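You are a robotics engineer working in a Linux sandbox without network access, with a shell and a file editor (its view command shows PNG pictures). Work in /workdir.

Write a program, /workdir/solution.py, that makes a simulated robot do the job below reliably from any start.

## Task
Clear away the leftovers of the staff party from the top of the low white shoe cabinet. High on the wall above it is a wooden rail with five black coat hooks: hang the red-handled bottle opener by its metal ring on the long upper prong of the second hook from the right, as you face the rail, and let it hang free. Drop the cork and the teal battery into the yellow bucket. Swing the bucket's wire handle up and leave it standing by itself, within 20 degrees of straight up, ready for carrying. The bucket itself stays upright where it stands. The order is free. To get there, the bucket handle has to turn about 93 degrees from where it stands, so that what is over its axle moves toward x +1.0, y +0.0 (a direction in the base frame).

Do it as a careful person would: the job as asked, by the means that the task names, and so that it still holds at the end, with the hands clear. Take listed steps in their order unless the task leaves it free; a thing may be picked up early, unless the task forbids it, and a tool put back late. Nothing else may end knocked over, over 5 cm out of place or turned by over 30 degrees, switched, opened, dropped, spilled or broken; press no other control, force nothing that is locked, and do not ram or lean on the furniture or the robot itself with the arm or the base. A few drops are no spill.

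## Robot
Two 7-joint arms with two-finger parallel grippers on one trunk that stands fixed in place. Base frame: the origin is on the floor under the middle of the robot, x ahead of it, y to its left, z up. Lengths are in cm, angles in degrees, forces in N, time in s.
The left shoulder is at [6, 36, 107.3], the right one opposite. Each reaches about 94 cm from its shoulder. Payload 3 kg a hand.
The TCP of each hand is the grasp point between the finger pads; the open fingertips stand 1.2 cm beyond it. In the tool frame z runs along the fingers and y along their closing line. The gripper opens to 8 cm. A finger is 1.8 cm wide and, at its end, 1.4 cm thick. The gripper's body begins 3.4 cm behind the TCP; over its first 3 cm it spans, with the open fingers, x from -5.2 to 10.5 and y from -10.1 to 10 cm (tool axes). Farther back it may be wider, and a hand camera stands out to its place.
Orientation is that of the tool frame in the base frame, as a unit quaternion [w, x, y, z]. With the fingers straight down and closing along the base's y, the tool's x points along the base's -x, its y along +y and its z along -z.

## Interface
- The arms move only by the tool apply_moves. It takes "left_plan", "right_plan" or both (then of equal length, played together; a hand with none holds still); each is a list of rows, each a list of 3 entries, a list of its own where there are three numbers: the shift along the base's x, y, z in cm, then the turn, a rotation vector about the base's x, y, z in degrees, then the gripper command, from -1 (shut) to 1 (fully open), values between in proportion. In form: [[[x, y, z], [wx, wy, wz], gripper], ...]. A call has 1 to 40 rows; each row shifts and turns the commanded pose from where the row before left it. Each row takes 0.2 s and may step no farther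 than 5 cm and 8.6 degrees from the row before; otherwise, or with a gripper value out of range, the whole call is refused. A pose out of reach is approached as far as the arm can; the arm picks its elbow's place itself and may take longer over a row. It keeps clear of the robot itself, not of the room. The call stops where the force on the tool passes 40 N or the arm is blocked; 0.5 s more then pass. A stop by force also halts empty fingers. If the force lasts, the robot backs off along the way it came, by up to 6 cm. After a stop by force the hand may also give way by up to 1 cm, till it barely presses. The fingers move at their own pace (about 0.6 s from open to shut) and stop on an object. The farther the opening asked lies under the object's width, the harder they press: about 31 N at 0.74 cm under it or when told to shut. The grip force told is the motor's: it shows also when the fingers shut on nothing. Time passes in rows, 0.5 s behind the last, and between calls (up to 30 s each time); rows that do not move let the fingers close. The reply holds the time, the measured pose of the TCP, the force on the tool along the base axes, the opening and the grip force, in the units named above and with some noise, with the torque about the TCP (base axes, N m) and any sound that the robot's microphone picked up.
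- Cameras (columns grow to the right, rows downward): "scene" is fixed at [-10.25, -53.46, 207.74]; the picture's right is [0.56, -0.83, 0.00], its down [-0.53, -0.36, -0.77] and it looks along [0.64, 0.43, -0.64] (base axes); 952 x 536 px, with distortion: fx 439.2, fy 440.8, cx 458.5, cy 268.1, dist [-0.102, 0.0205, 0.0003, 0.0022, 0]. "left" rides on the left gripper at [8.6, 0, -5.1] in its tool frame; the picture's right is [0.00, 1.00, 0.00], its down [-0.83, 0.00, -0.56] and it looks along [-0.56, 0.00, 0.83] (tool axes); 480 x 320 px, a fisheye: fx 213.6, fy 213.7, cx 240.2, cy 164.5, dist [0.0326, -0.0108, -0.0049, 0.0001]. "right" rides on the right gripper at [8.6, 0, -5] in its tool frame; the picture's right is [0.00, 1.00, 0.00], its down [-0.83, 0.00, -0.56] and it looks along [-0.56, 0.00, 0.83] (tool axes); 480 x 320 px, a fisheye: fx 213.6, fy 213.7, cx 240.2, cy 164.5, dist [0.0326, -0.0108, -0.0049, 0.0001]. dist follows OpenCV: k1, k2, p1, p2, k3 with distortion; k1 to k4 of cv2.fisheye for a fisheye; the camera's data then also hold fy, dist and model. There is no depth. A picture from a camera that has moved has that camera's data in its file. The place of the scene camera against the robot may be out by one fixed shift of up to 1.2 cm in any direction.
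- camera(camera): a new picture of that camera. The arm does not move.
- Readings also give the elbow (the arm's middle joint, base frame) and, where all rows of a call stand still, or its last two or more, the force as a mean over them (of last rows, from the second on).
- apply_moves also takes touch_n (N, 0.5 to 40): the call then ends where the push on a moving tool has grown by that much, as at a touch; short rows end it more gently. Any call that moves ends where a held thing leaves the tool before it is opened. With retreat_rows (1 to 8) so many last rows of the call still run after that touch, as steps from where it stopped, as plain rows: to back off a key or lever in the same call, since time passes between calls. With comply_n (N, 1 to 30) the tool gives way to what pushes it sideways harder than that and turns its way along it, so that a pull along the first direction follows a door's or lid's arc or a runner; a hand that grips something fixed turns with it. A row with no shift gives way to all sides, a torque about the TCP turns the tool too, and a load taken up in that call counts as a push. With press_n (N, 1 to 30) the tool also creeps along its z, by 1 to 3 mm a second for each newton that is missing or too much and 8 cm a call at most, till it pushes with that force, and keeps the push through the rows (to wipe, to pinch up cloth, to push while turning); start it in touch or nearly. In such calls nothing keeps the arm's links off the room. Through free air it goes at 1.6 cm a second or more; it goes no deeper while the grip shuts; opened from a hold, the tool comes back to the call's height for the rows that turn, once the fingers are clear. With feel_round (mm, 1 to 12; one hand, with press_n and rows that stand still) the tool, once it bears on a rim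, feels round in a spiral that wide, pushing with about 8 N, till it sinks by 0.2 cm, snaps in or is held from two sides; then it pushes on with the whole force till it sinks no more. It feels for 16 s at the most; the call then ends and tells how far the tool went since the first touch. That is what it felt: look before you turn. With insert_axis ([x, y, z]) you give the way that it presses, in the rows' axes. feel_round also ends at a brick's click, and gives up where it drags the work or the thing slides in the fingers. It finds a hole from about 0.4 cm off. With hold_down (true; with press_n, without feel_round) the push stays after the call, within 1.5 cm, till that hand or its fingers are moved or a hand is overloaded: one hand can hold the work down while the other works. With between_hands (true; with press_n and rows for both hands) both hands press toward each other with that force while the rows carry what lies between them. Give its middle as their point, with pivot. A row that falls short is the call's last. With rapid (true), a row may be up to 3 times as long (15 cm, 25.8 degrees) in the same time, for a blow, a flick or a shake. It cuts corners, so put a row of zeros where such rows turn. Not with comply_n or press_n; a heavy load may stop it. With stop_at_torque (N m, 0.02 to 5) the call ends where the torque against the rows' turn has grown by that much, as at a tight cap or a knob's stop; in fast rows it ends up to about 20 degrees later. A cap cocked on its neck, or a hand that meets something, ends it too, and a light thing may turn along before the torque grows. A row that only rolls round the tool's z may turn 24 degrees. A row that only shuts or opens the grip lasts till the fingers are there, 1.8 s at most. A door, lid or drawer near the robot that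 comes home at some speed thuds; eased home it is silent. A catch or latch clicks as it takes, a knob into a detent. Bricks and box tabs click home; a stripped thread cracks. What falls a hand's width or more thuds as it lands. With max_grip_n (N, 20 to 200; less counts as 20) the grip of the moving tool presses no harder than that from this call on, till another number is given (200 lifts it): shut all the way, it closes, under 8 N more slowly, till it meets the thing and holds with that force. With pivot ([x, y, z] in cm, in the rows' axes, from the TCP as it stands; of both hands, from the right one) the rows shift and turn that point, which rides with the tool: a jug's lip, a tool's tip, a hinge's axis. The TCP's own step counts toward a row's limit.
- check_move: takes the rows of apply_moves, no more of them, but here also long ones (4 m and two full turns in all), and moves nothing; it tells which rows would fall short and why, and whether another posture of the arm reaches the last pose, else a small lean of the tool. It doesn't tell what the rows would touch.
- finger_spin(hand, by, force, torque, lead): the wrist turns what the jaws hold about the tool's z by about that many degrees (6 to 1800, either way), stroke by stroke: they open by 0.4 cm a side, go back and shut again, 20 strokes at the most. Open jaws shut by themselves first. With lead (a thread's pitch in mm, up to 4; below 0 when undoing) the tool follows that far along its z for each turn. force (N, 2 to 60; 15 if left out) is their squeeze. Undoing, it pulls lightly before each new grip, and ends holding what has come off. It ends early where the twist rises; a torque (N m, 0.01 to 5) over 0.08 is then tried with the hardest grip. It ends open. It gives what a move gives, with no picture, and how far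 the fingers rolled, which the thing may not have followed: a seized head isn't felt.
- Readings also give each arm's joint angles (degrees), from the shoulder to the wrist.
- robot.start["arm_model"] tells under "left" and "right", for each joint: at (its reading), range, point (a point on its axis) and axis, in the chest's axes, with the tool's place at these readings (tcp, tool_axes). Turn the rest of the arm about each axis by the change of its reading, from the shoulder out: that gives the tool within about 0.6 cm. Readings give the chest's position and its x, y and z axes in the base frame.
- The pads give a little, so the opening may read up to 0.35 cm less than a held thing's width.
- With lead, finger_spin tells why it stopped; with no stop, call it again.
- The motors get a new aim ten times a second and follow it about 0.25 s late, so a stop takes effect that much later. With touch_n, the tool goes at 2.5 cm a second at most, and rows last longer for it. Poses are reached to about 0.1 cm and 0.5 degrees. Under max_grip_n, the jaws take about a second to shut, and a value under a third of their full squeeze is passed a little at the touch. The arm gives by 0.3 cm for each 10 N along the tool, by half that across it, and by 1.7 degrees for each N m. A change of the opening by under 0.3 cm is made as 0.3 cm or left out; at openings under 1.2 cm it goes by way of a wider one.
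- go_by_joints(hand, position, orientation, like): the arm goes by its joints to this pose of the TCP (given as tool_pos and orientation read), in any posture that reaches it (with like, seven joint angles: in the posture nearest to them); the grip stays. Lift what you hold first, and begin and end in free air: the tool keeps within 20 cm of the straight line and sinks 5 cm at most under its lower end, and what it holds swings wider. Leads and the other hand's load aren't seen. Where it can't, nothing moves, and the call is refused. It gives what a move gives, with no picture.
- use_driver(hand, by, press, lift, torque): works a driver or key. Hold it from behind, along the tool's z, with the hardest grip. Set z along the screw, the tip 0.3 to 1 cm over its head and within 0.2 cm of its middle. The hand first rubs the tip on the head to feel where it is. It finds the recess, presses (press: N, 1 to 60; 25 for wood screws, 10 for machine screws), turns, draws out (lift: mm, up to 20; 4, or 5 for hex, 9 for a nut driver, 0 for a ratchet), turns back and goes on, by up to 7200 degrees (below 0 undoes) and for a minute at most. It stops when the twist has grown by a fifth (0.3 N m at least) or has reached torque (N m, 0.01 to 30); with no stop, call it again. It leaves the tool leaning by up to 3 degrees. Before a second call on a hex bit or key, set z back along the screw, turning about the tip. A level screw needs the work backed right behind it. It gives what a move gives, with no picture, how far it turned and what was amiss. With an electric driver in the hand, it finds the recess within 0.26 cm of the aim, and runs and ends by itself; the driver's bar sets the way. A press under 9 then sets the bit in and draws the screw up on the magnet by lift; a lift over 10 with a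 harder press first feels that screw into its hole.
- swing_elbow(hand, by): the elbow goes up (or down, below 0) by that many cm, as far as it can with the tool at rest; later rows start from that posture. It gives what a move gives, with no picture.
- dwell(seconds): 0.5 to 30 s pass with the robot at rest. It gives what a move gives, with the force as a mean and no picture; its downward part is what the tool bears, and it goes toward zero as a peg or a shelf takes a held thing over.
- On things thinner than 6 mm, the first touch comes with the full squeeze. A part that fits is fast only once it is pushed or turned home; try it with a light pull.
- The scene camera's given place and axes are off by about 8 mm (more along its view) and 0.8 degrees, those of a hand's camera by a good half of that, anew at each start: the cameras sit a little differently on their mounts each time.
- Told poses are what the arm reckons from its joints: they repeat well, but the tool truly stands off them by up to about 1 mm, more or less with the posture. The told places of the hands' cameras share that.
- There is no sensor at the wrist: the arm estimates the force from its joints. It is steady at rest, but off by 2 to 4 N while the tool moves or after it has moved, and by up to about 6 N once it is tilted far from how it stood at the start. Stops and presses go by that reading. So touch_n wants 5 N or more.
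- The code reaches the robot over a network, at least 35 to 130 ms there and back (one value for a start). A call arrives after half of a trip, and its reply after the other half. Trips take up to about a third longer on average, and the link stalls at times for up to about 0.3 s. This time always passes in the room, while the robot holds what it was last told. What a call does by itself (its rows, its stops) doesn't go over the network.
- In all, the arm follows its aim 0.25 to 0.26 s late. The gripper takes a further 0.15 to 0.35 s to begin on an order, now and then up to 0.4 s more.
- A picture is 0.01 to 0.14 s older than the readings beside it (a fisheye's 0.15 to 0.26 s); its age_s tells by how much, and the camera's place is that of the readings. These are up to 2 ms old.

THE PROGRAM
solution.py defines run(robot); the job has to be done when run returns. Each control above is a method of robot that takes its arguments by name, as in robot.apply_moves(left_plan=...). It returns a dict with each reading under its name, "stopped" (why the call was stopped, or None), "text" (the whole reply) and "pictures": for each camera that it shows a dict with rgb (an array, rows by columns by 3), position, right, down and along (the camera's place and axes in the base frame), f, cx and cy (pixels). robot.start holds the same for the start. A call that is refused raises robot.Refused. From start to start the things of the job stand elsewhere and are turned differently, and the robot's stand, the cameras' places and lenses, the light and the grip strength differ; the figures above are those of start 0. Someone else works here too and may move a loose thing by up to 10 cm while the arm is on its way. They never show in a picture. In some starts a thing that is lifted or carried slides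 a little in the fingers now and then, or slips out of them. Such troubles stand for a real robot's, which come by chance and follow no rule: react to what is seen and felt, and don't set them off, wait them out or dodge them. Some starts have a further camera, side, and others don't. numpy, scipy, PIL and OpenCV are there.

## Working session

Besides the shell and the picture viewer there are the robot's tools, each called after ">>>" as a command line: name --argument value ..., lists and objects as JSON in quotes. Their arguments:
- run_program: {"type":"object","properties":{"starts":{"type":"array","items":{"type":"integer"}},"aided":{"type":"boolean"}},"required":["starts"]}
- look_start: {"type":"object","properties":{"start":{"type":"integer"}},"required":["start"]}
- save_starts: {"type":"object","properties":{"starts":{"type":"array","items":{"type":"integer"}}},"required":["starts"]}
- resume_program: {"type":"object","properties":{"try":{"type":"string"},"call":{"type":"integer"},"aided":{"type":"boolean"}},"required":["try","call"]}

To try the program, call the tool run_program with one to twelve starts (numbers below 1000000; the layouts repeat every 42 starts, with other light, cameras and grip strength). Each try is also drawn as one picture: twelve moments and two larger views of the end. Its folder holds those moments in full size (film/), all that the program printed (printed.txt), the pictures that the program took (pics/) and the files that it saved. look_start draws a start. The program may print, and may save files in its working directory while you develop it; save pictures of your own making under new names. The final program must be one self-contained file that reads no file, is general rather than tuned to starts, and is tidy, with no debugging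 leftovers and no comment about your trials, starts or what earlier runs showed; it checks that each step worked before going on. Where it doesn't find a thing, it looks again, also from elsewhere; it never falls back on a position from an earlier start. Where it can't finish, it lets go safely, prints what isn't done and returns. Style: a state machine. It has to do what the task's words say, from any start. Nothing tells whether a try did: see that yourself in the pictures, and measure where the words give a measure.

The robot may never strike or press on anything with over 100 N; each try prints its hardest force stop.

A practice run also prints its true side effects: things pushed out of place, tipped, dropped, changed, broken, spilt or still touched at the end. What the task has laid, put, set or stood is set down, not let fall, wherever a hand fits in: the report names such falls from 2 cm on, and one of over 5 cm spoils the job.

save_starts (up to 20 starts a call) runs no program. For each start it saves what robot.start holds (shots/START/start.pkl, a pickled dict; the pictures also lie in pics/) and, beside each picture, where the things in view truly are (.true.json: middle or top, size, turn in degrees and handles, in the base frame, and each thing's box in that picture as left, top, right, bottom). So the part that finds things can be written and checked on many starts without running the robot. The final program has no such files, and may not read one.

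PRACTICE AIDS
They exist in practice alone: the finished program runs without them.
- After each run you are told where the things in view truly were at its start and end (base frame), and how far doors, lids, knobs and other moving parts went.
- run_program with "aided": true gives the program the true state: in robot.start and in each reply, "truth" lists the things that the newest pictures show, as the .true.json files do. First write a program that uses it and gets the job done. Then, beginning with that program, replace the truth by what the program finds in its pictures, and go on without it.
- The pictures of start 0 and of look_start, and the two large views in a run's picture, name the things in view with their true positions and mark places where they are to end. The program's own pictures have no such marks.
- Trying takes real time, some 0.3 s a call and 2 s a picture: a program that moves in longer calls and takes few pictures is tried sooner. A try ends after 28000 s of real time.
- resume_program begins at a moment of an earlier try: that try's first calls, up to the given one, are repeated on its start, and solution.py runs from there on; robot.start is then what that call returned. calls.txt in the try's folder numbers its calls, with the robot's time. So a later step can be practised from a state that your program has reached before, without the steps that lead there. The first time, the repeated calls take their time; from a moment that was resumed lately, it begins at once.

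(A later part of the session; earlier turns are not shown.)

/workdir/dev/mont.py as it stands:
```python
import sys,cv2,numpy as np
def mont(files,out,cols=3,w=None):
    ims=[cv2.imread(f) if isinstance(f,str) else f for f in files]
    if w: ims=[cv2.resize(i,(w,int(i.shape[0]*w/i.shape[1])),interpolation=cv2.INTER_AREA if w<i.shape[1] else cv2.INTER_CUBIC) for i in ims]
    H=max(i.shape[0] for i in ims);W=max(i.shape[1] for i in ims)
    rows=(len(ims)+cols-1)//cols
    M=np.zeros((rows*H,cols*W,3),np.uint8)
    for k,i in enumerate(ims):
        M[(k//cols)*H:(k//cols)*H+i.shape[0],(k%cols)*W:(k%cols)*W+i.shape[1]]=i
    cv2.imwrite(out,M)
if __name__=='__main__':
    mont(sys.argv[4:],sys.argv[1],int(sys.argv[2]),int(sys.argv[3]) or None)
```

View /tmp/m.png

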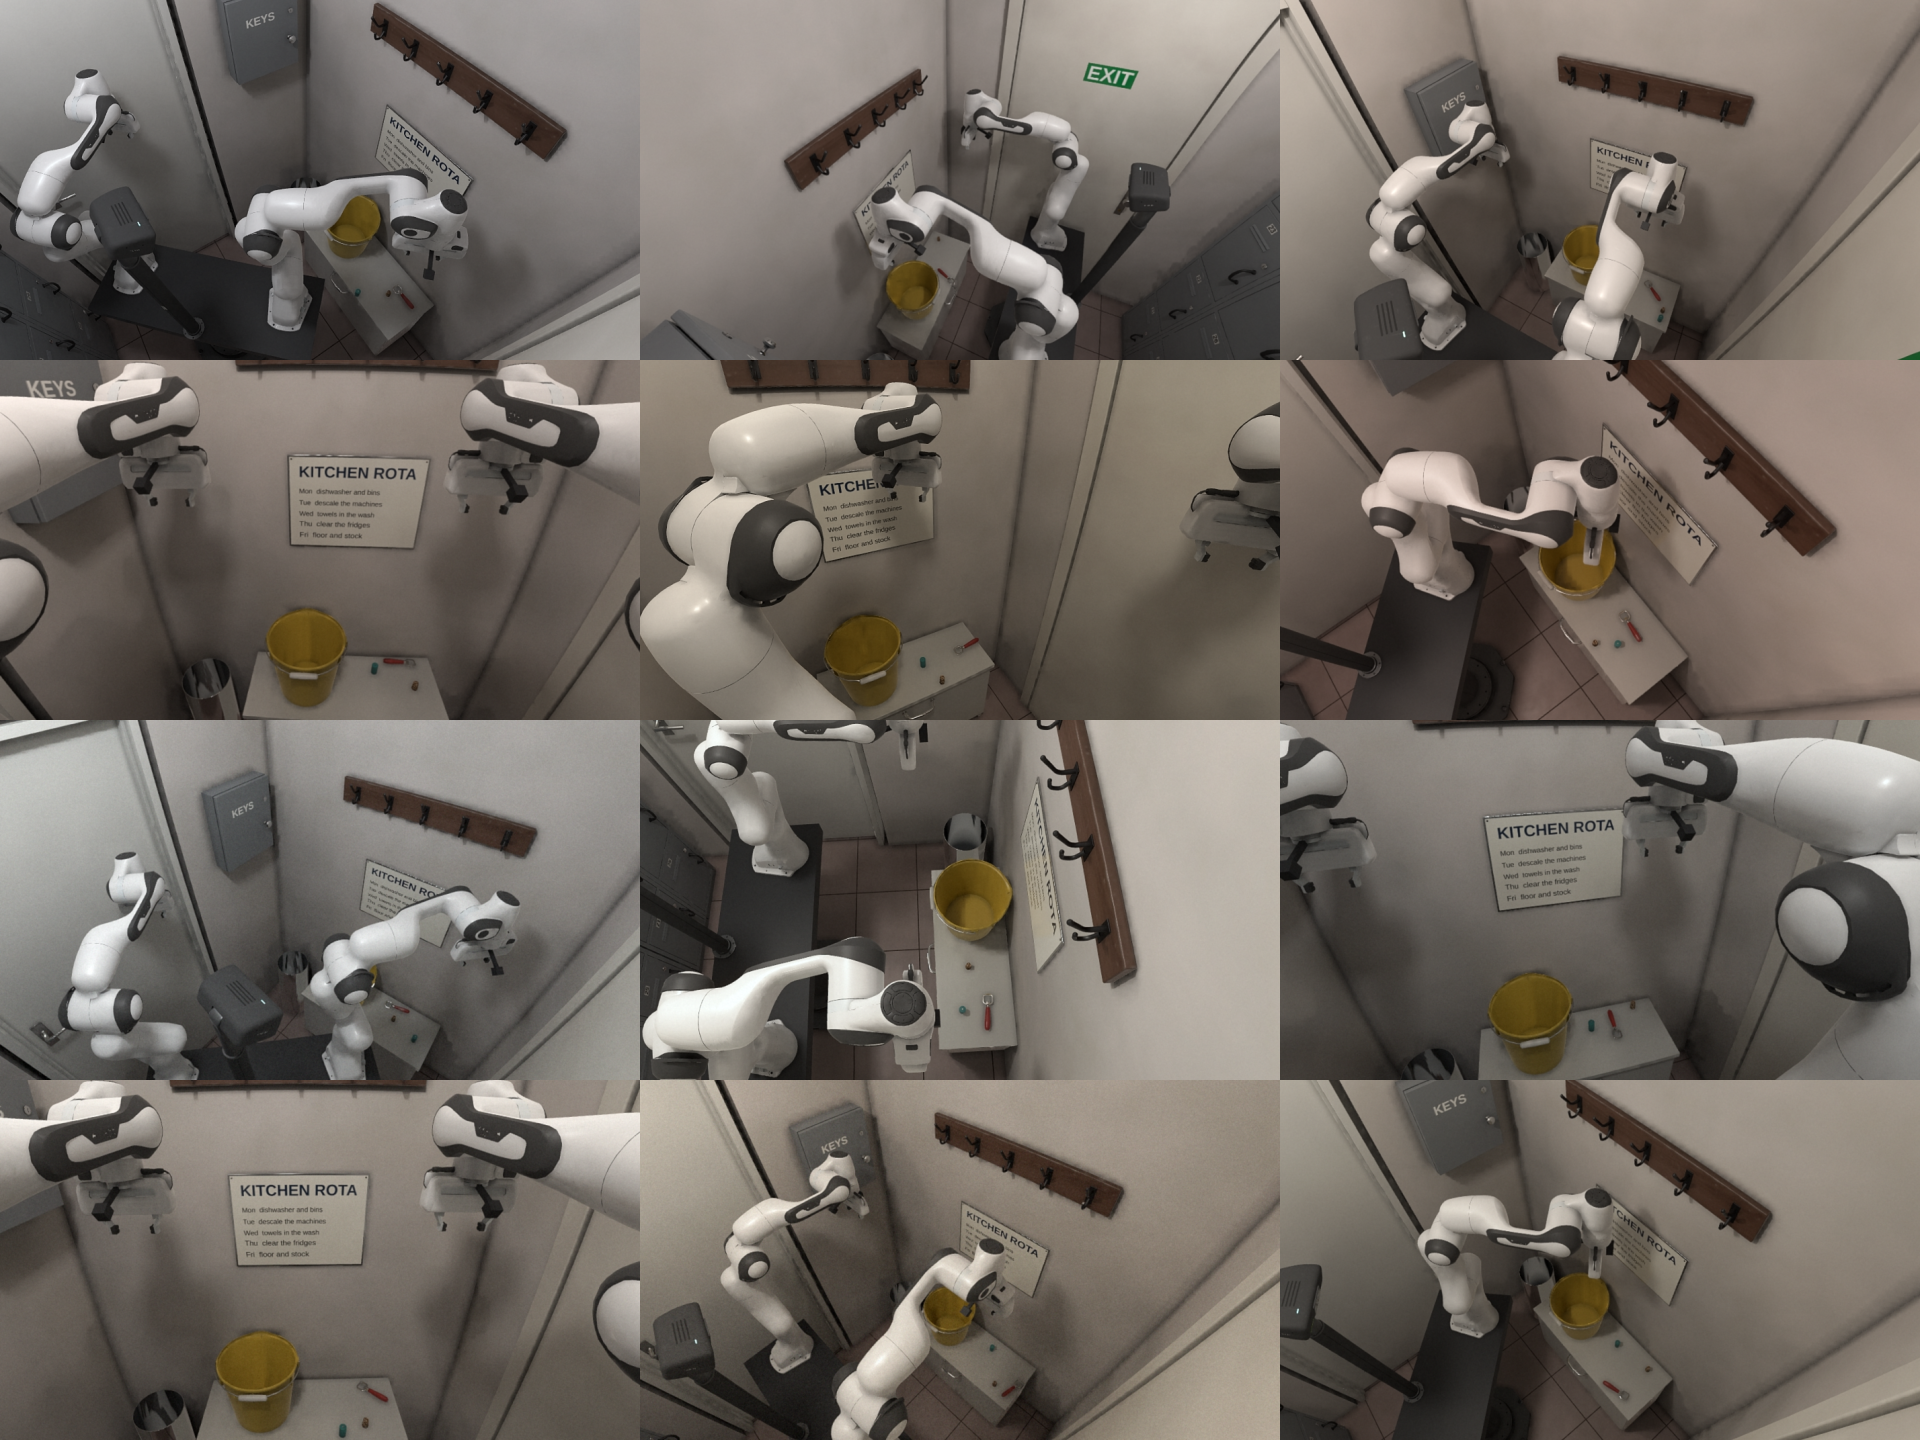

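View /tmp/m2.png

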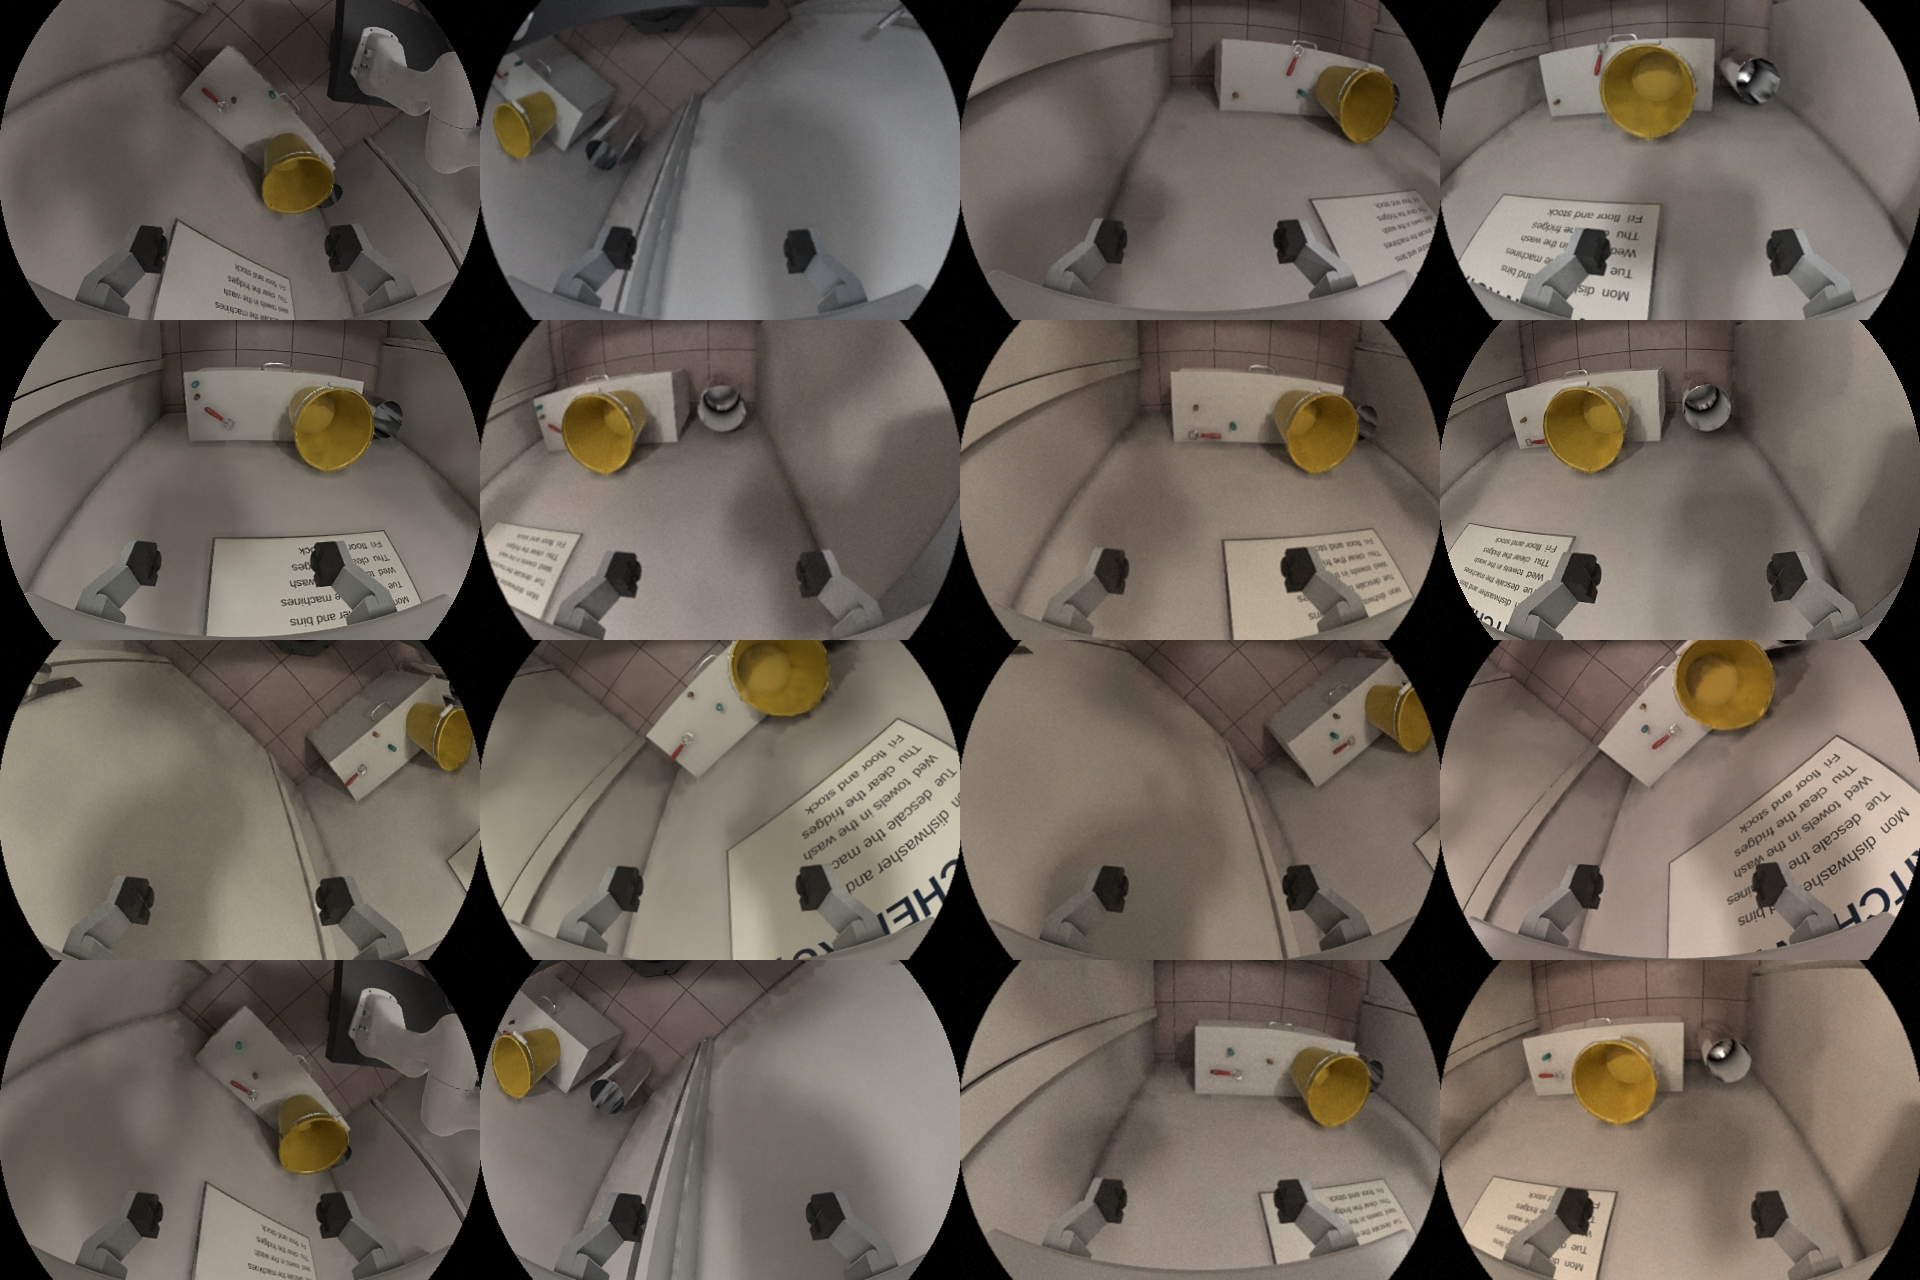

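```bash
cd /workdir; cat > dev/common.py <<'E'
import pickle,json,glob,numpy as np,os,cv2
from scipy.spatial.transform import Rotation as Rot
def load(s):
    d=pickle.load(open(f'/workdir/shots/{s}/start.pkl','rb'))
    T={}
    for f in glob.glob(f'/workdir/shots/{s}/pics/*.true.json'):
        for t in json.load(open(f))['things']: T[t['name']]=t
    return d,T
def room(T):
    b=np.array(T['bucket']['centre']); a=np.radians(T['bucket']['yaw']+90)
    R=np.array([[np.cos(a),-np.sin(a),0],[np.sin(a),np.cos(a),0],[0,0,1]])
    return np.array([b[0],b[1],0]),R
def project(p,P):
    P=np.asarray(P,float); A=np.array([p['right'],p['down'],p['along']]); X=(P-np.array(p['position']))@A.T
    fy=p.get('fy',p['f']); m=p.get('model')
    if m=='fisheye':
        r=np.hypot(X[...,0],X[...,1]); th=np.arctan2(r,X[...,2]); k=p['dist']
        td=th*(1+k[0]*th**2+k[1]*th**4+k[2]*th**6+k[3]*th**8); s=td/np.maximum(r,1e-9)
        return np.stack([p['cx']+p['f']*X[...,0]*s,p['cy']+fy*X[...,1]*s],-1)
    x=X[...,0]/X[...,2]; y=X[...,1]/X[...,2]
    if m=='radial':
        k1,k2,p1,p2,k3=p['dist']; r2=x*x+y*y; c=1+k1*r2+k2*r2**2+k3*r2**3
        x,y=x*c+2*p1*x*y+p2*(r2+2*x*x),y*c+p1*(r2+2*y*y)+2*p2*x*y
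    return np.stack([p['cx']+p['f']*x,p['cy']+fy*y],-1)
def ray(p,uv):
    uv=np.asarray(uv,float); fy=p.get('fy',p['f']); m=p.get('model')
    x=(uv[...,0]-p['cx'])/p['f']; y=(uv[...,1]-p['cy'])/fy
    if m=='fisheye':
        td=np.hypot(x,y); th=td.copy(); k=p['dist']
        for _ in range(12): th=td/(1+k[0]*th**2+k[1]*th**4+k[2]*th**6+k[3]*th**8)
        s=np.sin(th)/np.maximum(td,1e-9); d=np.stack([x*s,y*s,np.cos(th)],-1)
    else:
        if m=='radial':
            k1,k2,p1,p2,k3=p['dist']; x0,y0=x,y
            for _ in range(20):
                r2=x*x+y*y; c=1+k1*r2+k2*r2**2+k3*r2**3
                x,y=(x0-2*p1*x*y-p2*(r2+2*x*x))/c,(y0-p1*(r2+2*y*y)-2*p2*x*y)/c
        d=np.stack([x,y,np.ones_like(x)],-1); d/=np.linalg.norm(d,axis=-1,keepdims=True)
    return d@np.array([p['right'],p['down'],p['along']])
def loadpic(path):
    p=json.load(open(path.replace('.png','.json'))); p['rgb']=cv2.imread(path)[...,::-1].copy(); return p
def ortho(p,o,ex,ey,xr,yr,res):
    xs=np.arange(xr[0],xr[1],res); ys=np.arange(yr[0],yr[1],res)
    P=np.array(o)+xs[None,:,None]*np.array(ex)+ys[:,None,None]*np.array(ey)
    uv=project(p,P).astype(np.float32)
    return cv2.remap(p['rgb'],uv[...,0],uv[...,1],cv2.INTER_CUBIC)
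E
cat > dev/s2.py <<'E'
import sys; sys.path.insert(0,'dev')
from common import *
from mont import mont
np.set_printoptions(precision=1,suppress=True,linewidth=200)
for s in range(42):
    d,T=load(s); o,R=room(T); f=lambda p:(np.array(p)-o)@R
    sh={'L':np.array([6,36,107.3]),'R':np.array([6,-36,107.3])}
    out=f'{s} yaw {T["bucket"]["yaw"]+90} base {f([0,0,0])[:2]}'
    for n in('bottle opener','battery','cork'):
        if n in T:
            c=T[n].get('handles',[T[n]['centre']])[0]
            out+=f' {n[:3]} {f(c)[:2]} '+'/'.join('%.0f'%np.linalg.norm(np.array(c)-v) for v in sh.values())
            if n[1]=='o' and n[0]=='b': out+=' y%.0f'%((T[n]['yaw']-T["bucket"]["yaw"]-90+180)%360-180)
    h=o+R@np.array([9.5,-29,166.8]); out+=' hook '+'/'.join('%.0f'%np.linalg.norm(h-v) for v in sh.values())
    print(out)
ims=[]
for s in (3,5,24,1):
    d,T=load(s); o,R=room(T)
    for c in('right','left'):
        im=ortho(d['pictures'][c],o+[0,0,50],-R[:,1],-R[:,0],(-45,75),(-30,30),0.125)[...,::-1].copy()
        for v in range(-40,71,10): cv2.line(im,(int((v+45)*8),0),(int((v+45)*8),480),(0,90,0) if v else (0,0,255),1)
        for u in range(-20,30,10): cv2.line(im,(0,int((u+30)*8)),(960,int((u+30)*8)),(0,90,0) if u else (0,0,255),1)
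        ims.append(im)
mont(ims[:6],'/tmp/m.png',2)
E
python3 dev/s2.py
```

```text
0 yaw 0.0 base [-70.  -5.] bot [ -7.9 -33.8] 102/80 y-122 bat [ -3.6 -24.7] 99/83 cor [  0.2 -48.3] 116/85 hook 112/95
1 yaw -45.0 base [-75.   5.] bot [  4.5 -44.1] 140/80 y89 bat [-13.6 -26.5] 117/64 cor [ -0.9 -35.3] 131/74 hook 137/82
2 yaw 0.0 base [-65. -25.] bot [ -6.1 -23.6] 85/86 y161 bat [  4.  -17.8] 88/94 cor [  7.3 -46.3] 104/88 hook 99/96
3 yaw 0.0 base [-70.   5.] bot [  2.  -41.4] 120/87 y52 bat [-10.4 -47.5] 117/78 cor [ -5.1 -47.4] 120/83 hook 118/95
4 yaw 0.0 base [-65. -25.] bot [ 10.7 -42.9] 105/91 y116 bat [  9.6 -18.8] 93/97 cor [ -0.5 -36.2] 93/84 hook 99/96
5 yaw 0.0 base [-70.  -5.] bot [ 11.5 -36. ] 116/94 y-90 bat [  6.5 -27.7] 107/90 cor [ -0.7 -42.8] 112/84 hook 112/95
6 yaw 45.0 base [-70.   -4.9] bot [ -0.4 -49.1] 95/108 y96 bat [ -1.1 -22.6] 78/106 cor [-12.3 -26.9] 76/97 hook 90/117
7 yaw 0.0 base [-70.   0.] bot [  7.2 -35.2] 115/91 y-70 bat [-10.  -27.9] 100/77 cor [-11.4 -48.8] 114/78 hook 115/95
8 yaw 45.0 base [-70.  -0.] bot [  3.6 -32.6] 89/110 y83 bat [ -4.9 -31.9] 84/102 cor [-11.5 -26.1] 78/97 hook 92/117
9 yaw 0.0 base [-70.   0.] bot [  8.  -44.6] 122/92 y144 bat [ -4.8 -39. ] 110/81 cor [ 10.4 -32.6] 115/93 hook 115/95
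10 yaw 0.0 base [-65. -25.] bot [ -7.1 -34.1] 89/81 y118 bat [-12.9 -47.2] 92/73 cor [  9.7 -48.8] 107/89 hook 99/96
11 yaw 0.0 base [-70.   0.] bot [  3.6 -38.9] 115/88 y-70 bat [ -5.4 -33.9] 106/80 cor [ -4.  -42.3] 113/82 hook 115/95
12 yaw 0.0 base [-65. -25.] bot [  9.1 -24.2] 95/96 y-94 bat [-14.  -34.1] 84/76 cor [ 11.5 -40.5] 104/92 hook 99/96
13 yaw 45.0 base [-75.  -0.] bot [ -8.4 -37.3] 89/104 y-125 bat [ -2.5 -23.8] 83/109 cor [-13.6 -19.9] 76/100 hook 95/121
14 yaw 0.0 base [-65. -25.] bot [  0.3 -34. ] 93/86 y53 bat [ -9.4 -27.3] 83/81 cor [ -4.  -50.4] 99/79 hook 99/96
15 yaw 0.0 base [-70.   5.] bot [  0.8 -41.3] 119/86 y-64 bat [ 11.1 -38.9] 123/93 cor [  1.1 -28.8] 110/86 hook 118/95
16 yaw -45.0 base [-70.   0.] bot [ 10.4 -30.9] 131/76 y100 bat [ -2.5 -43.4] 127/70 cor [  1.9 -29.2] 123/70 hook 131/78
17 yaw 0.0 base [-70.   5.] bot [  4.9 -38. ] 119/89 y-180 bat [-13.8 -21.7] 97/75 cor [  2.2 -30.2] 112/86 hook 118/95
18 yaw 0.0 base [-70.   5.] bot [  8.6 -43.9] 125/93 y-176 bat [-11.8 -35.2] 107/76 hook 118/95
19 yaw 0.0 base [-70.   0.] bot [  4.4 -36.6] 114/89 y-145 bat [ -1.1 -27.8] 105/84 cor [-13.  -23.2] 96/77 hook 115/95
20 yaw 0.0 base [-75.  -5.] bot [  9.3 -35. ] 117/97 y-144 bat [-10.5 -22.9] 97/82 hook 115/99
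21 yaw 0.0 base [-70.   0.] bot [  3.1 -30.1] 110/88 y28 bat [ -4.1 -38. ] 110/81 cor [  9.5 -40.6] 120/92 hook 115/95
22 yaw 45.0 base [-70.   -4.9] bot [ -2.5 -41.9] 89/105 y-59 bat [ -4.4 -17.1] 74/104 cor [ -7.4 -24. ] 76/101 hook 90/117
23 yaw 45.0 base [-70.  -0.] bot [ -4.2 -36.4] 88/104 y-19 bat [-13.6 -19.6] 73/96 cor [ -1.8 -29.9] 85/105 hook 92/117
24 yaw 0.0 base [-75. -15.] bot [  3.9 -42.5] 112/92 y84 bat [ -5.5 -38.3] 103/85 cor [ -2.  -21.1] 97/92 hook 110/101
25 yaw 0.0 base [-70. -20.] bot [  9.8 -29.3] 103/97 y135 bat [-10.2 -17.2] 84/86 cor [  5.8 -40.3] 106/91 hook 105/98
26 yaw 0.0 base [-70.   5.] bot [  1.6 -38.8] 118/87 y126 bat [ -8.8 -19.3] 98/79 cor [  3.  -49.3] 125/89 hook 118/95
27 yaw 45.0 base [-70.   -4.9] bot [  1.1 -23.9] 81/109 y-107 bat [ 11.  -20.4] 84/117 cor [  4.2 -41.1] 91/111 hook 90/117
28 yaw 0.0 base [-65. -25.] bot [  5.4 -32.1] 96/90 y130 bat [  3.5 -18.2] 88/94 cor [  7.2 -44.6] 103/88 hook 99/96
29 yaw 0.0 base [-70.   0.] bot [  2.6 -28.5] 108/87 y178 bat [ 12.6 -34.6] 118/94 cor [  3. -40.] 116/87 hook 115/95
30 yaw 0.0 base [-75.   0.] bot [ -4.1 -35.4] 112/86 y159 bat [  0.7 -44.5] 120/89 cor [  7.3 -41.1] 122/95 hook 118/99
31 yaw 0.0 base [-70.   0.] bot [  7.1 -32. ] 113/91 y179 bat [  4.3 -22.5] 105/89 cor [ 11.  -43.1] 122/94 hook 115/95
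32 yaw 0.0 base [-65. -25.] bot [  2.3 -38.7] 97/86 y-101 bat [ 12.2 -35.4] 101/93 cor [ -1.3 -21.9] 87/89 hook 99/96
33 yaw 0.0 base [-75. -15.] bot [  4.2 -46. ] 114/92 y47 bat [-11.5 -29.4] 94/82 cor [ -8.1 -38.2] 102/83 hook 110/101
34 yaw 45.0 base [-70.  -0.] bot [ -3.5 -32.8] 86/104 y-93 bat [ -9.6 -22.3] 77/99 cor [-11. -31.] 82/98 hook 92/117
35 yaw 0.0 base [-75.   5.] bot [ -5.8 -32.6] 112/85 y17 bat [ -3.  -24.9] 108/86 cor [ -0.7 -47.7] 125/90 hook 121/99
36 yaw 0.0 base [-65. -25.] bot [  9.3 -29.7] 97/94 y-148 bat [ 13.1 -18.1] 95/100 cor [ -6.6 -30.1] 87/82 hook 99/96
37 yaw 0.0 base [-70.   5.] bot [  9.5 -27. ] 115/93 y85 bat [ -5.9 -30. ] 107/80 cor [  2.  -48.7] 124/88 hook 118/95
38 yaw 0.0 base [-75.   5.] bot [ -6.9 -47.9] 122/85 y-13 bat [  7.1 -26.6] 116/94 cor [ -8.2 -40.1] 116/83 hook 121/99
39 yaw 0.0 base [-65. -25.] bot [ -6.6 -37. ] 91/80 y175 bat [  6.6 -41.4] 100/88 cor [ -1.6 -31. ] 90/85 hook 99/96
40 yaw 45.0 base [-70.  -0.] bot [-11.1 -35.3] 85/98 y-73 bat [  5.5 -22.2] 84/111 cor [  8.3 -41.2] 97/115 hook 92/117
41 yaw 0.0 base [-70. -20.] bot [ -2.6 -23. ] 92/90 y-45 bat [-11.6 -31.5] 90/80 cor [ -6.6 -44.3] 100/81 hook 105/98
```

View /tmp/m.png

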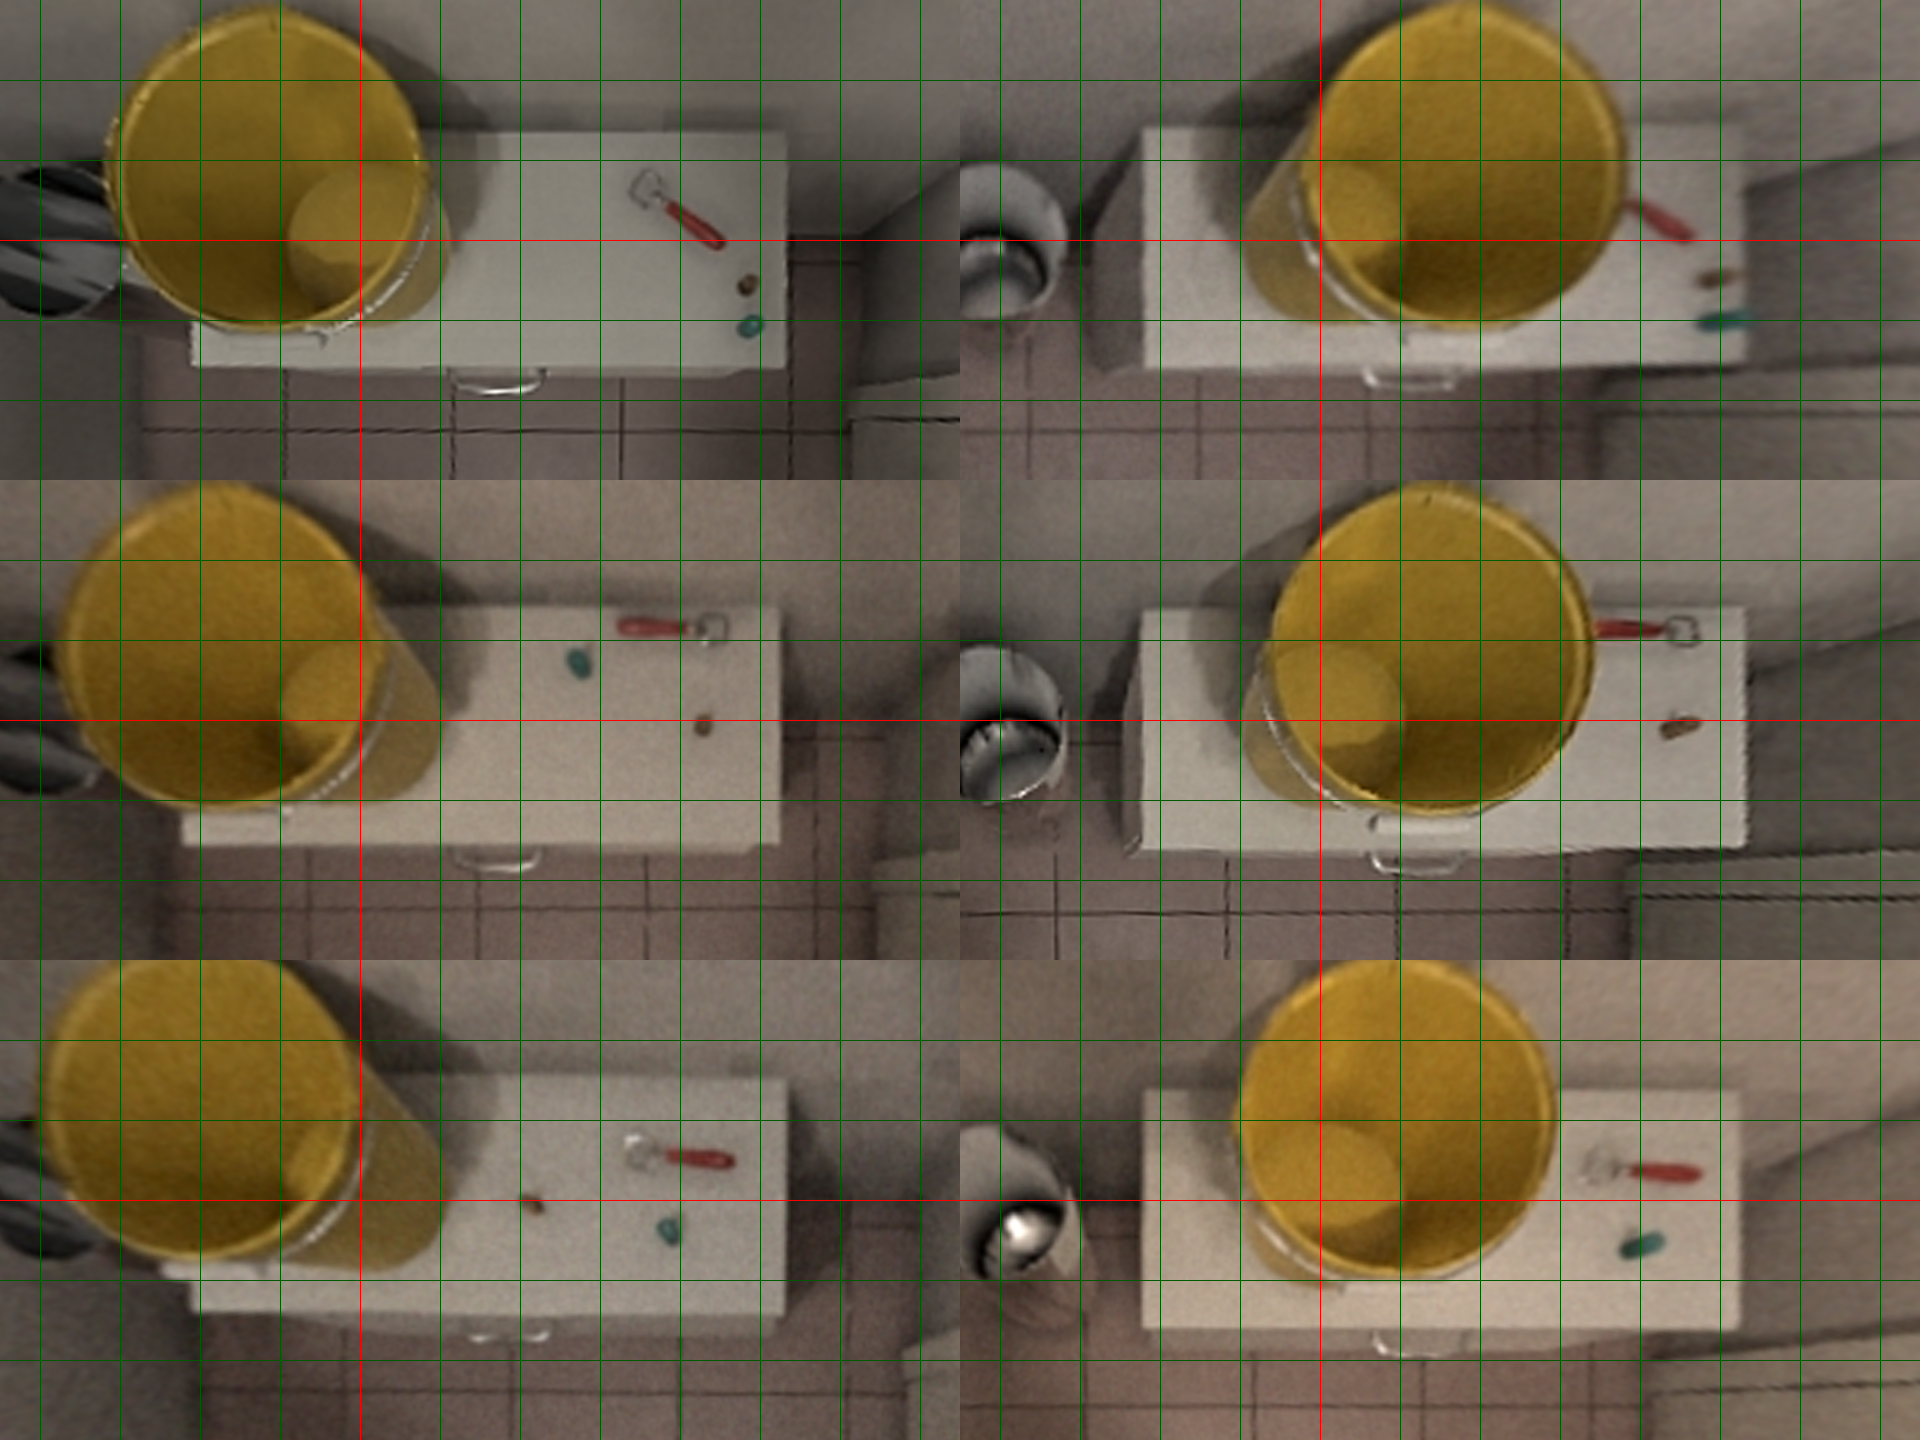

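```bash
cd /workdir; cat > dev/s3.py <<'E'
import sys; sys.path.insert(0,'dev')
from common import *
from mont import mont
# plane sweep on the sign and rail
D=[load(s) for s in range(42)]
def sweep(name,mk,vals,cams=('scene',),res=0.4):
    out=[]
    for val in vals:
        st=[]
        for d,T in D:
            o,R=room(T)
            for c in cams:
                if c not in d['pictures']: continue
                O,ex,ey,xr,yr=mk(val)
                g=ortho(d['pictures'][c],o+R@np.array(O),R@np.array(ex),R@np.array(ey),xr,yr,res).astype(np.float32)
                st.append(g)
        st=np.array(st); v=st.sum(-1)>0
        st[~v]=np.nan
        m=np.nanmedian(st,0); m=np.nan_to_num(m); g=m.mean(-1)
        out.append((val,float(np.hypot(cv2.Sobel(g,-1,1,0),cv2.Sobel(g,-1,0,1)).mean()),m))
    print(name,[(v,round(s,1)) for v,s,_ in out])
    return max(out,key=lambda t:t[1])
import warnings; warnings.simplefilter('ignore')
b=sweep('sign',lambda u:([u,0,0],[0,-1,0],[0,0,-1],(-10,40),(-135,-95)),range(14,28,1),('scene','side'))
ims=[]
def big(mk,res=0.3):
    m=sweep('x',mk,[0],('scene','side'),res)[2]; m=np.clip(m*1.5,0,255).astype(np.uint8)[...,::-1].copy()
    O,ex,ey,xr,yr=mk(0)
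    for x in range(int(np.ceil(xr[0]/20)*20),xr[1],20): cv2.line(m,(int((x-xr[0])/res),0),(int((x-xr[0])/res),2000),(0,120,0),1); cv2.putText(m,str(x),(int((x-xr[0])/res),12),0,0.45,(0,255,255))
    for y in range(int(np.ceil(yr[0]/20)*20),yr[1],20): cv2.line(m,(0,int((y-yr[0])/res)),(2000,int((y-yr[0])/res)),(0,120,0),1); cv2.putText(m,str(y),(0,int((y-yr[0])/res)),0,0.45,(0,255,255))
    return m
U=b[0]
ims.append(big(lambda _:([U,0,0],[0,-1,0],[0,0,-1],(-100,110),(-200,0))))
ims.append(big(lambda _:([0,0,0],[0,-1,0],[-1,0,0],(-100,110),(-40,160))))
mont(ims,'/tmp/m.png',2)
E
python3 dev/s3.py; python3 - <<'E'
import sys; sys.path.insert(0,'/workdir/dev')
from common import *
for s,n in((0,'key cabinet door'),(1,'entrance door')):
    d,T=load(s);o,R=room(T); t=T[n]; print(t,[(np.array(t[k])-o)@R for k in('centre','pivot')],(np.array(t['handles'][0])-o)@R)
E
```

```text
sign [(14, 13.6), (15, 15.1), (16, 14.6), (17, 14.1), (18, 13.5), (19, 12.7), (20, 12.2), (21, 12.0), (22, 11.7), (23, 11.2), (24, 11.6), (25, 11.8), (26, 12.2), (27, 11.9)]
x [(0, 7.5)]
x [(0, 10.0)]
{'name': 'key cabinet door', 'centre': [60.1, 59.8, 148.0], 'handles': [[70.4, 56.6, 144.4]], 'moves': 'turns', 'axis': [0.0, 0.0, -1.0], 'pivot': [45.1, 59.0, 148.0], 'now': 0.0, 'shut_open': [0.0, 105.0], 'box': [410, 229, 480, 310]} [array([ -9.9,  54.8, 148. ]), array([-24.9,  54. , 148. ])] [  0.4  51.6 144.4]
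{'name': 'entrance door', 'centre': [39.9, 54.0, 99.9], 'handles': [[26.3, 78.9, 97.8]], 'moves': 'turns', 'axis': [0.0, 0.0, -1.0], 'pivot': [69.3, 28.0, 100.0], 'now': 0.0, 'shut_open': [0.0, 100.0], 'box': [186, -46, 459, 362]} [array([-84.9942351,  71.4177849,  99.9      ]), array([-45.82051942,  73.82194796, 100.        ])] [-112.21784617   79.40809153   97.8       ]
```

View /tmp/m.png

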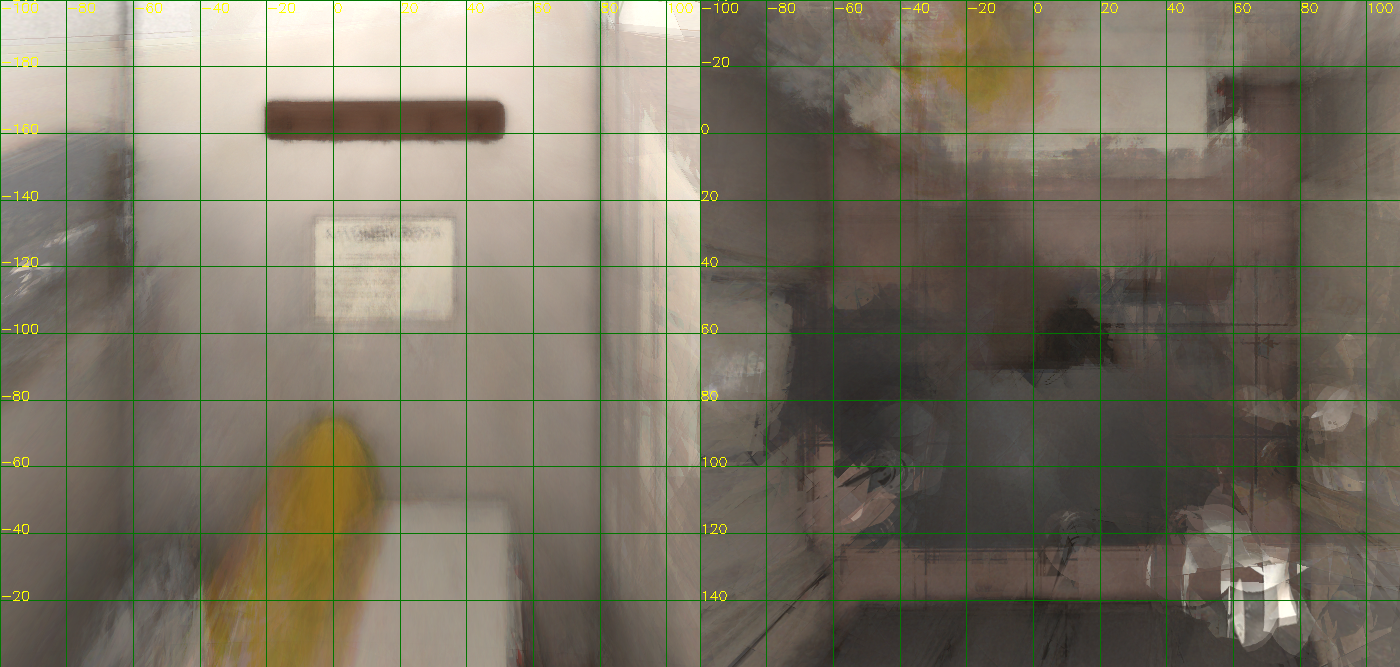

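```bash
cd /workdir; cat > dev/xlib.py <<'E'
import numpy as np, json, pickle
from scipy.spatial.transform import Rotation as Rot
np.set_printoptions(precision=2,suppress=True,linewidth=200)
def unit(v): v=np.array(v,float); return v/np.linalg.norm(v)
def frame(z,x):
    z=unit(z); x=np.array(x,float); x=unit(x-z*(x@z)); return np.column_stack([x,np.cross(z,x),z])
def quat(R): q=Rot.from_matrix(R).as_quat(); return [float(q[3]),float(q[0]),float(q[1]),float(q[2])]
class X:
    def __init__(s,robot):
        s.r=robot; s.s=dict(robot.start); s.g={'left':1,'right':1}
    def pose(s,h):
        q=s.s[h+'_orientation']; return np.array(s.s[h+'_tool_pos']),Rot.from_quat([*q[1:],q[0]]).as_matrix()
    def rows(s,h,p,R,g,step=4.5,ang=8,w=None):
        p0,R0=s.pose(h); d=np.array(p)-p0; w=Rot.from_matrix(R@R0.T).as_rotvec(degrees=True) if w is None else np.array(w,float)
        n=int(max(1,np.ceil(np.linalg.norm(d)/step),np.ceil(np.linalg.norm(w)/ang)))
        return [[(d/n).tolist(),(w/n).tolist(),g]]*n
    def move(s,h,p=None,R=None,g=None,step=4.5,ang=8,**k):
        p0,R0=s.pose(h); p=p0 if p is None else np.array(p,float); R=R0 if R is None else R
        if g is not None: s.g[h]=g
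        rows=s.rows(h,p,R,s.g[h],step,ang)
        for i in range(0,len(rows),40):
            s.up(s.r.apply_moves(**{h+'_plan':rows[i:i+40]},**k))
            if s.s['stopped']: break
        s.rep(h,p,R)
    def rep(s,h,p,R):
        p1,R1=s.pose(h)
        print(h,'t',s.s['clock'],'to',np.array(p),'err',p1-p,'ang %.1f'%np.degrees(Rot.from_matrix(R1@R.T).magnitude()),'q',s.s[h+'_joint angles'],'F',s.s[h+'_ft_force'],'w',s.s[h+'_width'],s.s['stopped'])
    def up(s,r): s.s.update(r); s.last=r
    def joints(s,h,p,R,like=None):
        k={} if like is None else {'like':[float(a) for a in like]}
        try: s.up(s.r.go_by_joints(hand=h,position=[float(a) for a in p],orientation=quat(R),**k))
        except s.r.Refused as e: print('REFUSED',e); return
        s.rep(h,np.array(p,float),R)
    def pic(s,c):
        r=s.r.camera(camera=c); return r['pictures'][c]
    def grip(s,h,g,**k):
        s.g[h]=g; s.up(s.r.apply_moves(**{h+'_plan':[[[0,0,0],[0,0,0],g]]},**k)); print('grip',s.s[h+'_width'],s.s[h+'_grasp_force'])
def lookat(target,cam,xdir):
    """tool pose so that the hand camera stands at cam and looks at target"""
    a=unit(np.array(target,float)-cam); up=np.array(xdir,float); up=unit(up-a*(up@a))
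    z=0.827*a+0.562*up; x=0.827*up-0.562*a; R=frame(z,x)
    return np.array(cam,float)-R@np.array([8.6,0,-5.05]),R
E
cat dev/xlib.py > solution.py; cat >> solution.py <<'E'
def run(robot):
    x=X(robot); h='right'
    print(robot.start['text'])
    # hook close-ups, camera under the hand
    H=np.array([79.5,-24,165.])
    x.move(h,[55,-30,145],frame([1,0,-0.6],[0,0,-1]))
    print(x.last['text'], list(x.last['pictures']), list(x.last))
    for cam in ([52,-24,150],[62,-24,152],[66,-24,155],[68,-34,155],[68,-14,155]):
        p,R=lookat(H,np.array(cam,float),[0,0,-1]); print(p,R[:,2])
        x.move(h,p,R); x.pic(h)
    x.move(h,[55,-30,145],frame([1,0,-0.6],[0,0,-1]))
    # look at the left hand
    x.move(h,[50,-10,125],frame([0,0,-1],[-1,0,0]))
    x.move('left',[52,22,122],frame([0,0,-1],[-1,0,0]))
    p,R=lookat([50,22,128],np.array([50,-10,128.]),[0,0,-1]); x.move(h,p,R); x.pic(h)
    x.move('left',[52,22,122],frame([0,0,-1],[0,-1,0])); x.pic(h)
    x.move('left',[52,22,122],frame([0,-1,0],[0,0,-1])); x.pic(h)
    x.move('left',[52,36,130],frame([0,0,-1],[-1,0,0]))
    x.move(h,[50,-30,110],frame([0,0,-1],[-1,0,0]))
    for p in ([58,-32,80],[60,-32,62],[62,-32,56]):
        x.move(h,p,frame([0,0,-1],[-1,0,0])); x.pic(h)
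    x.move(h,[58,-32,90],frame([0,0,-1],[-1,0,0]))
    for p in ([52,0,92],[54,5,81]):
        x.move(h,p,frame([0,0,-1],[-1,0,0])); x.pic(h)
    x.move(h,[50,-10,100])
E
```

```text
(no output)
```

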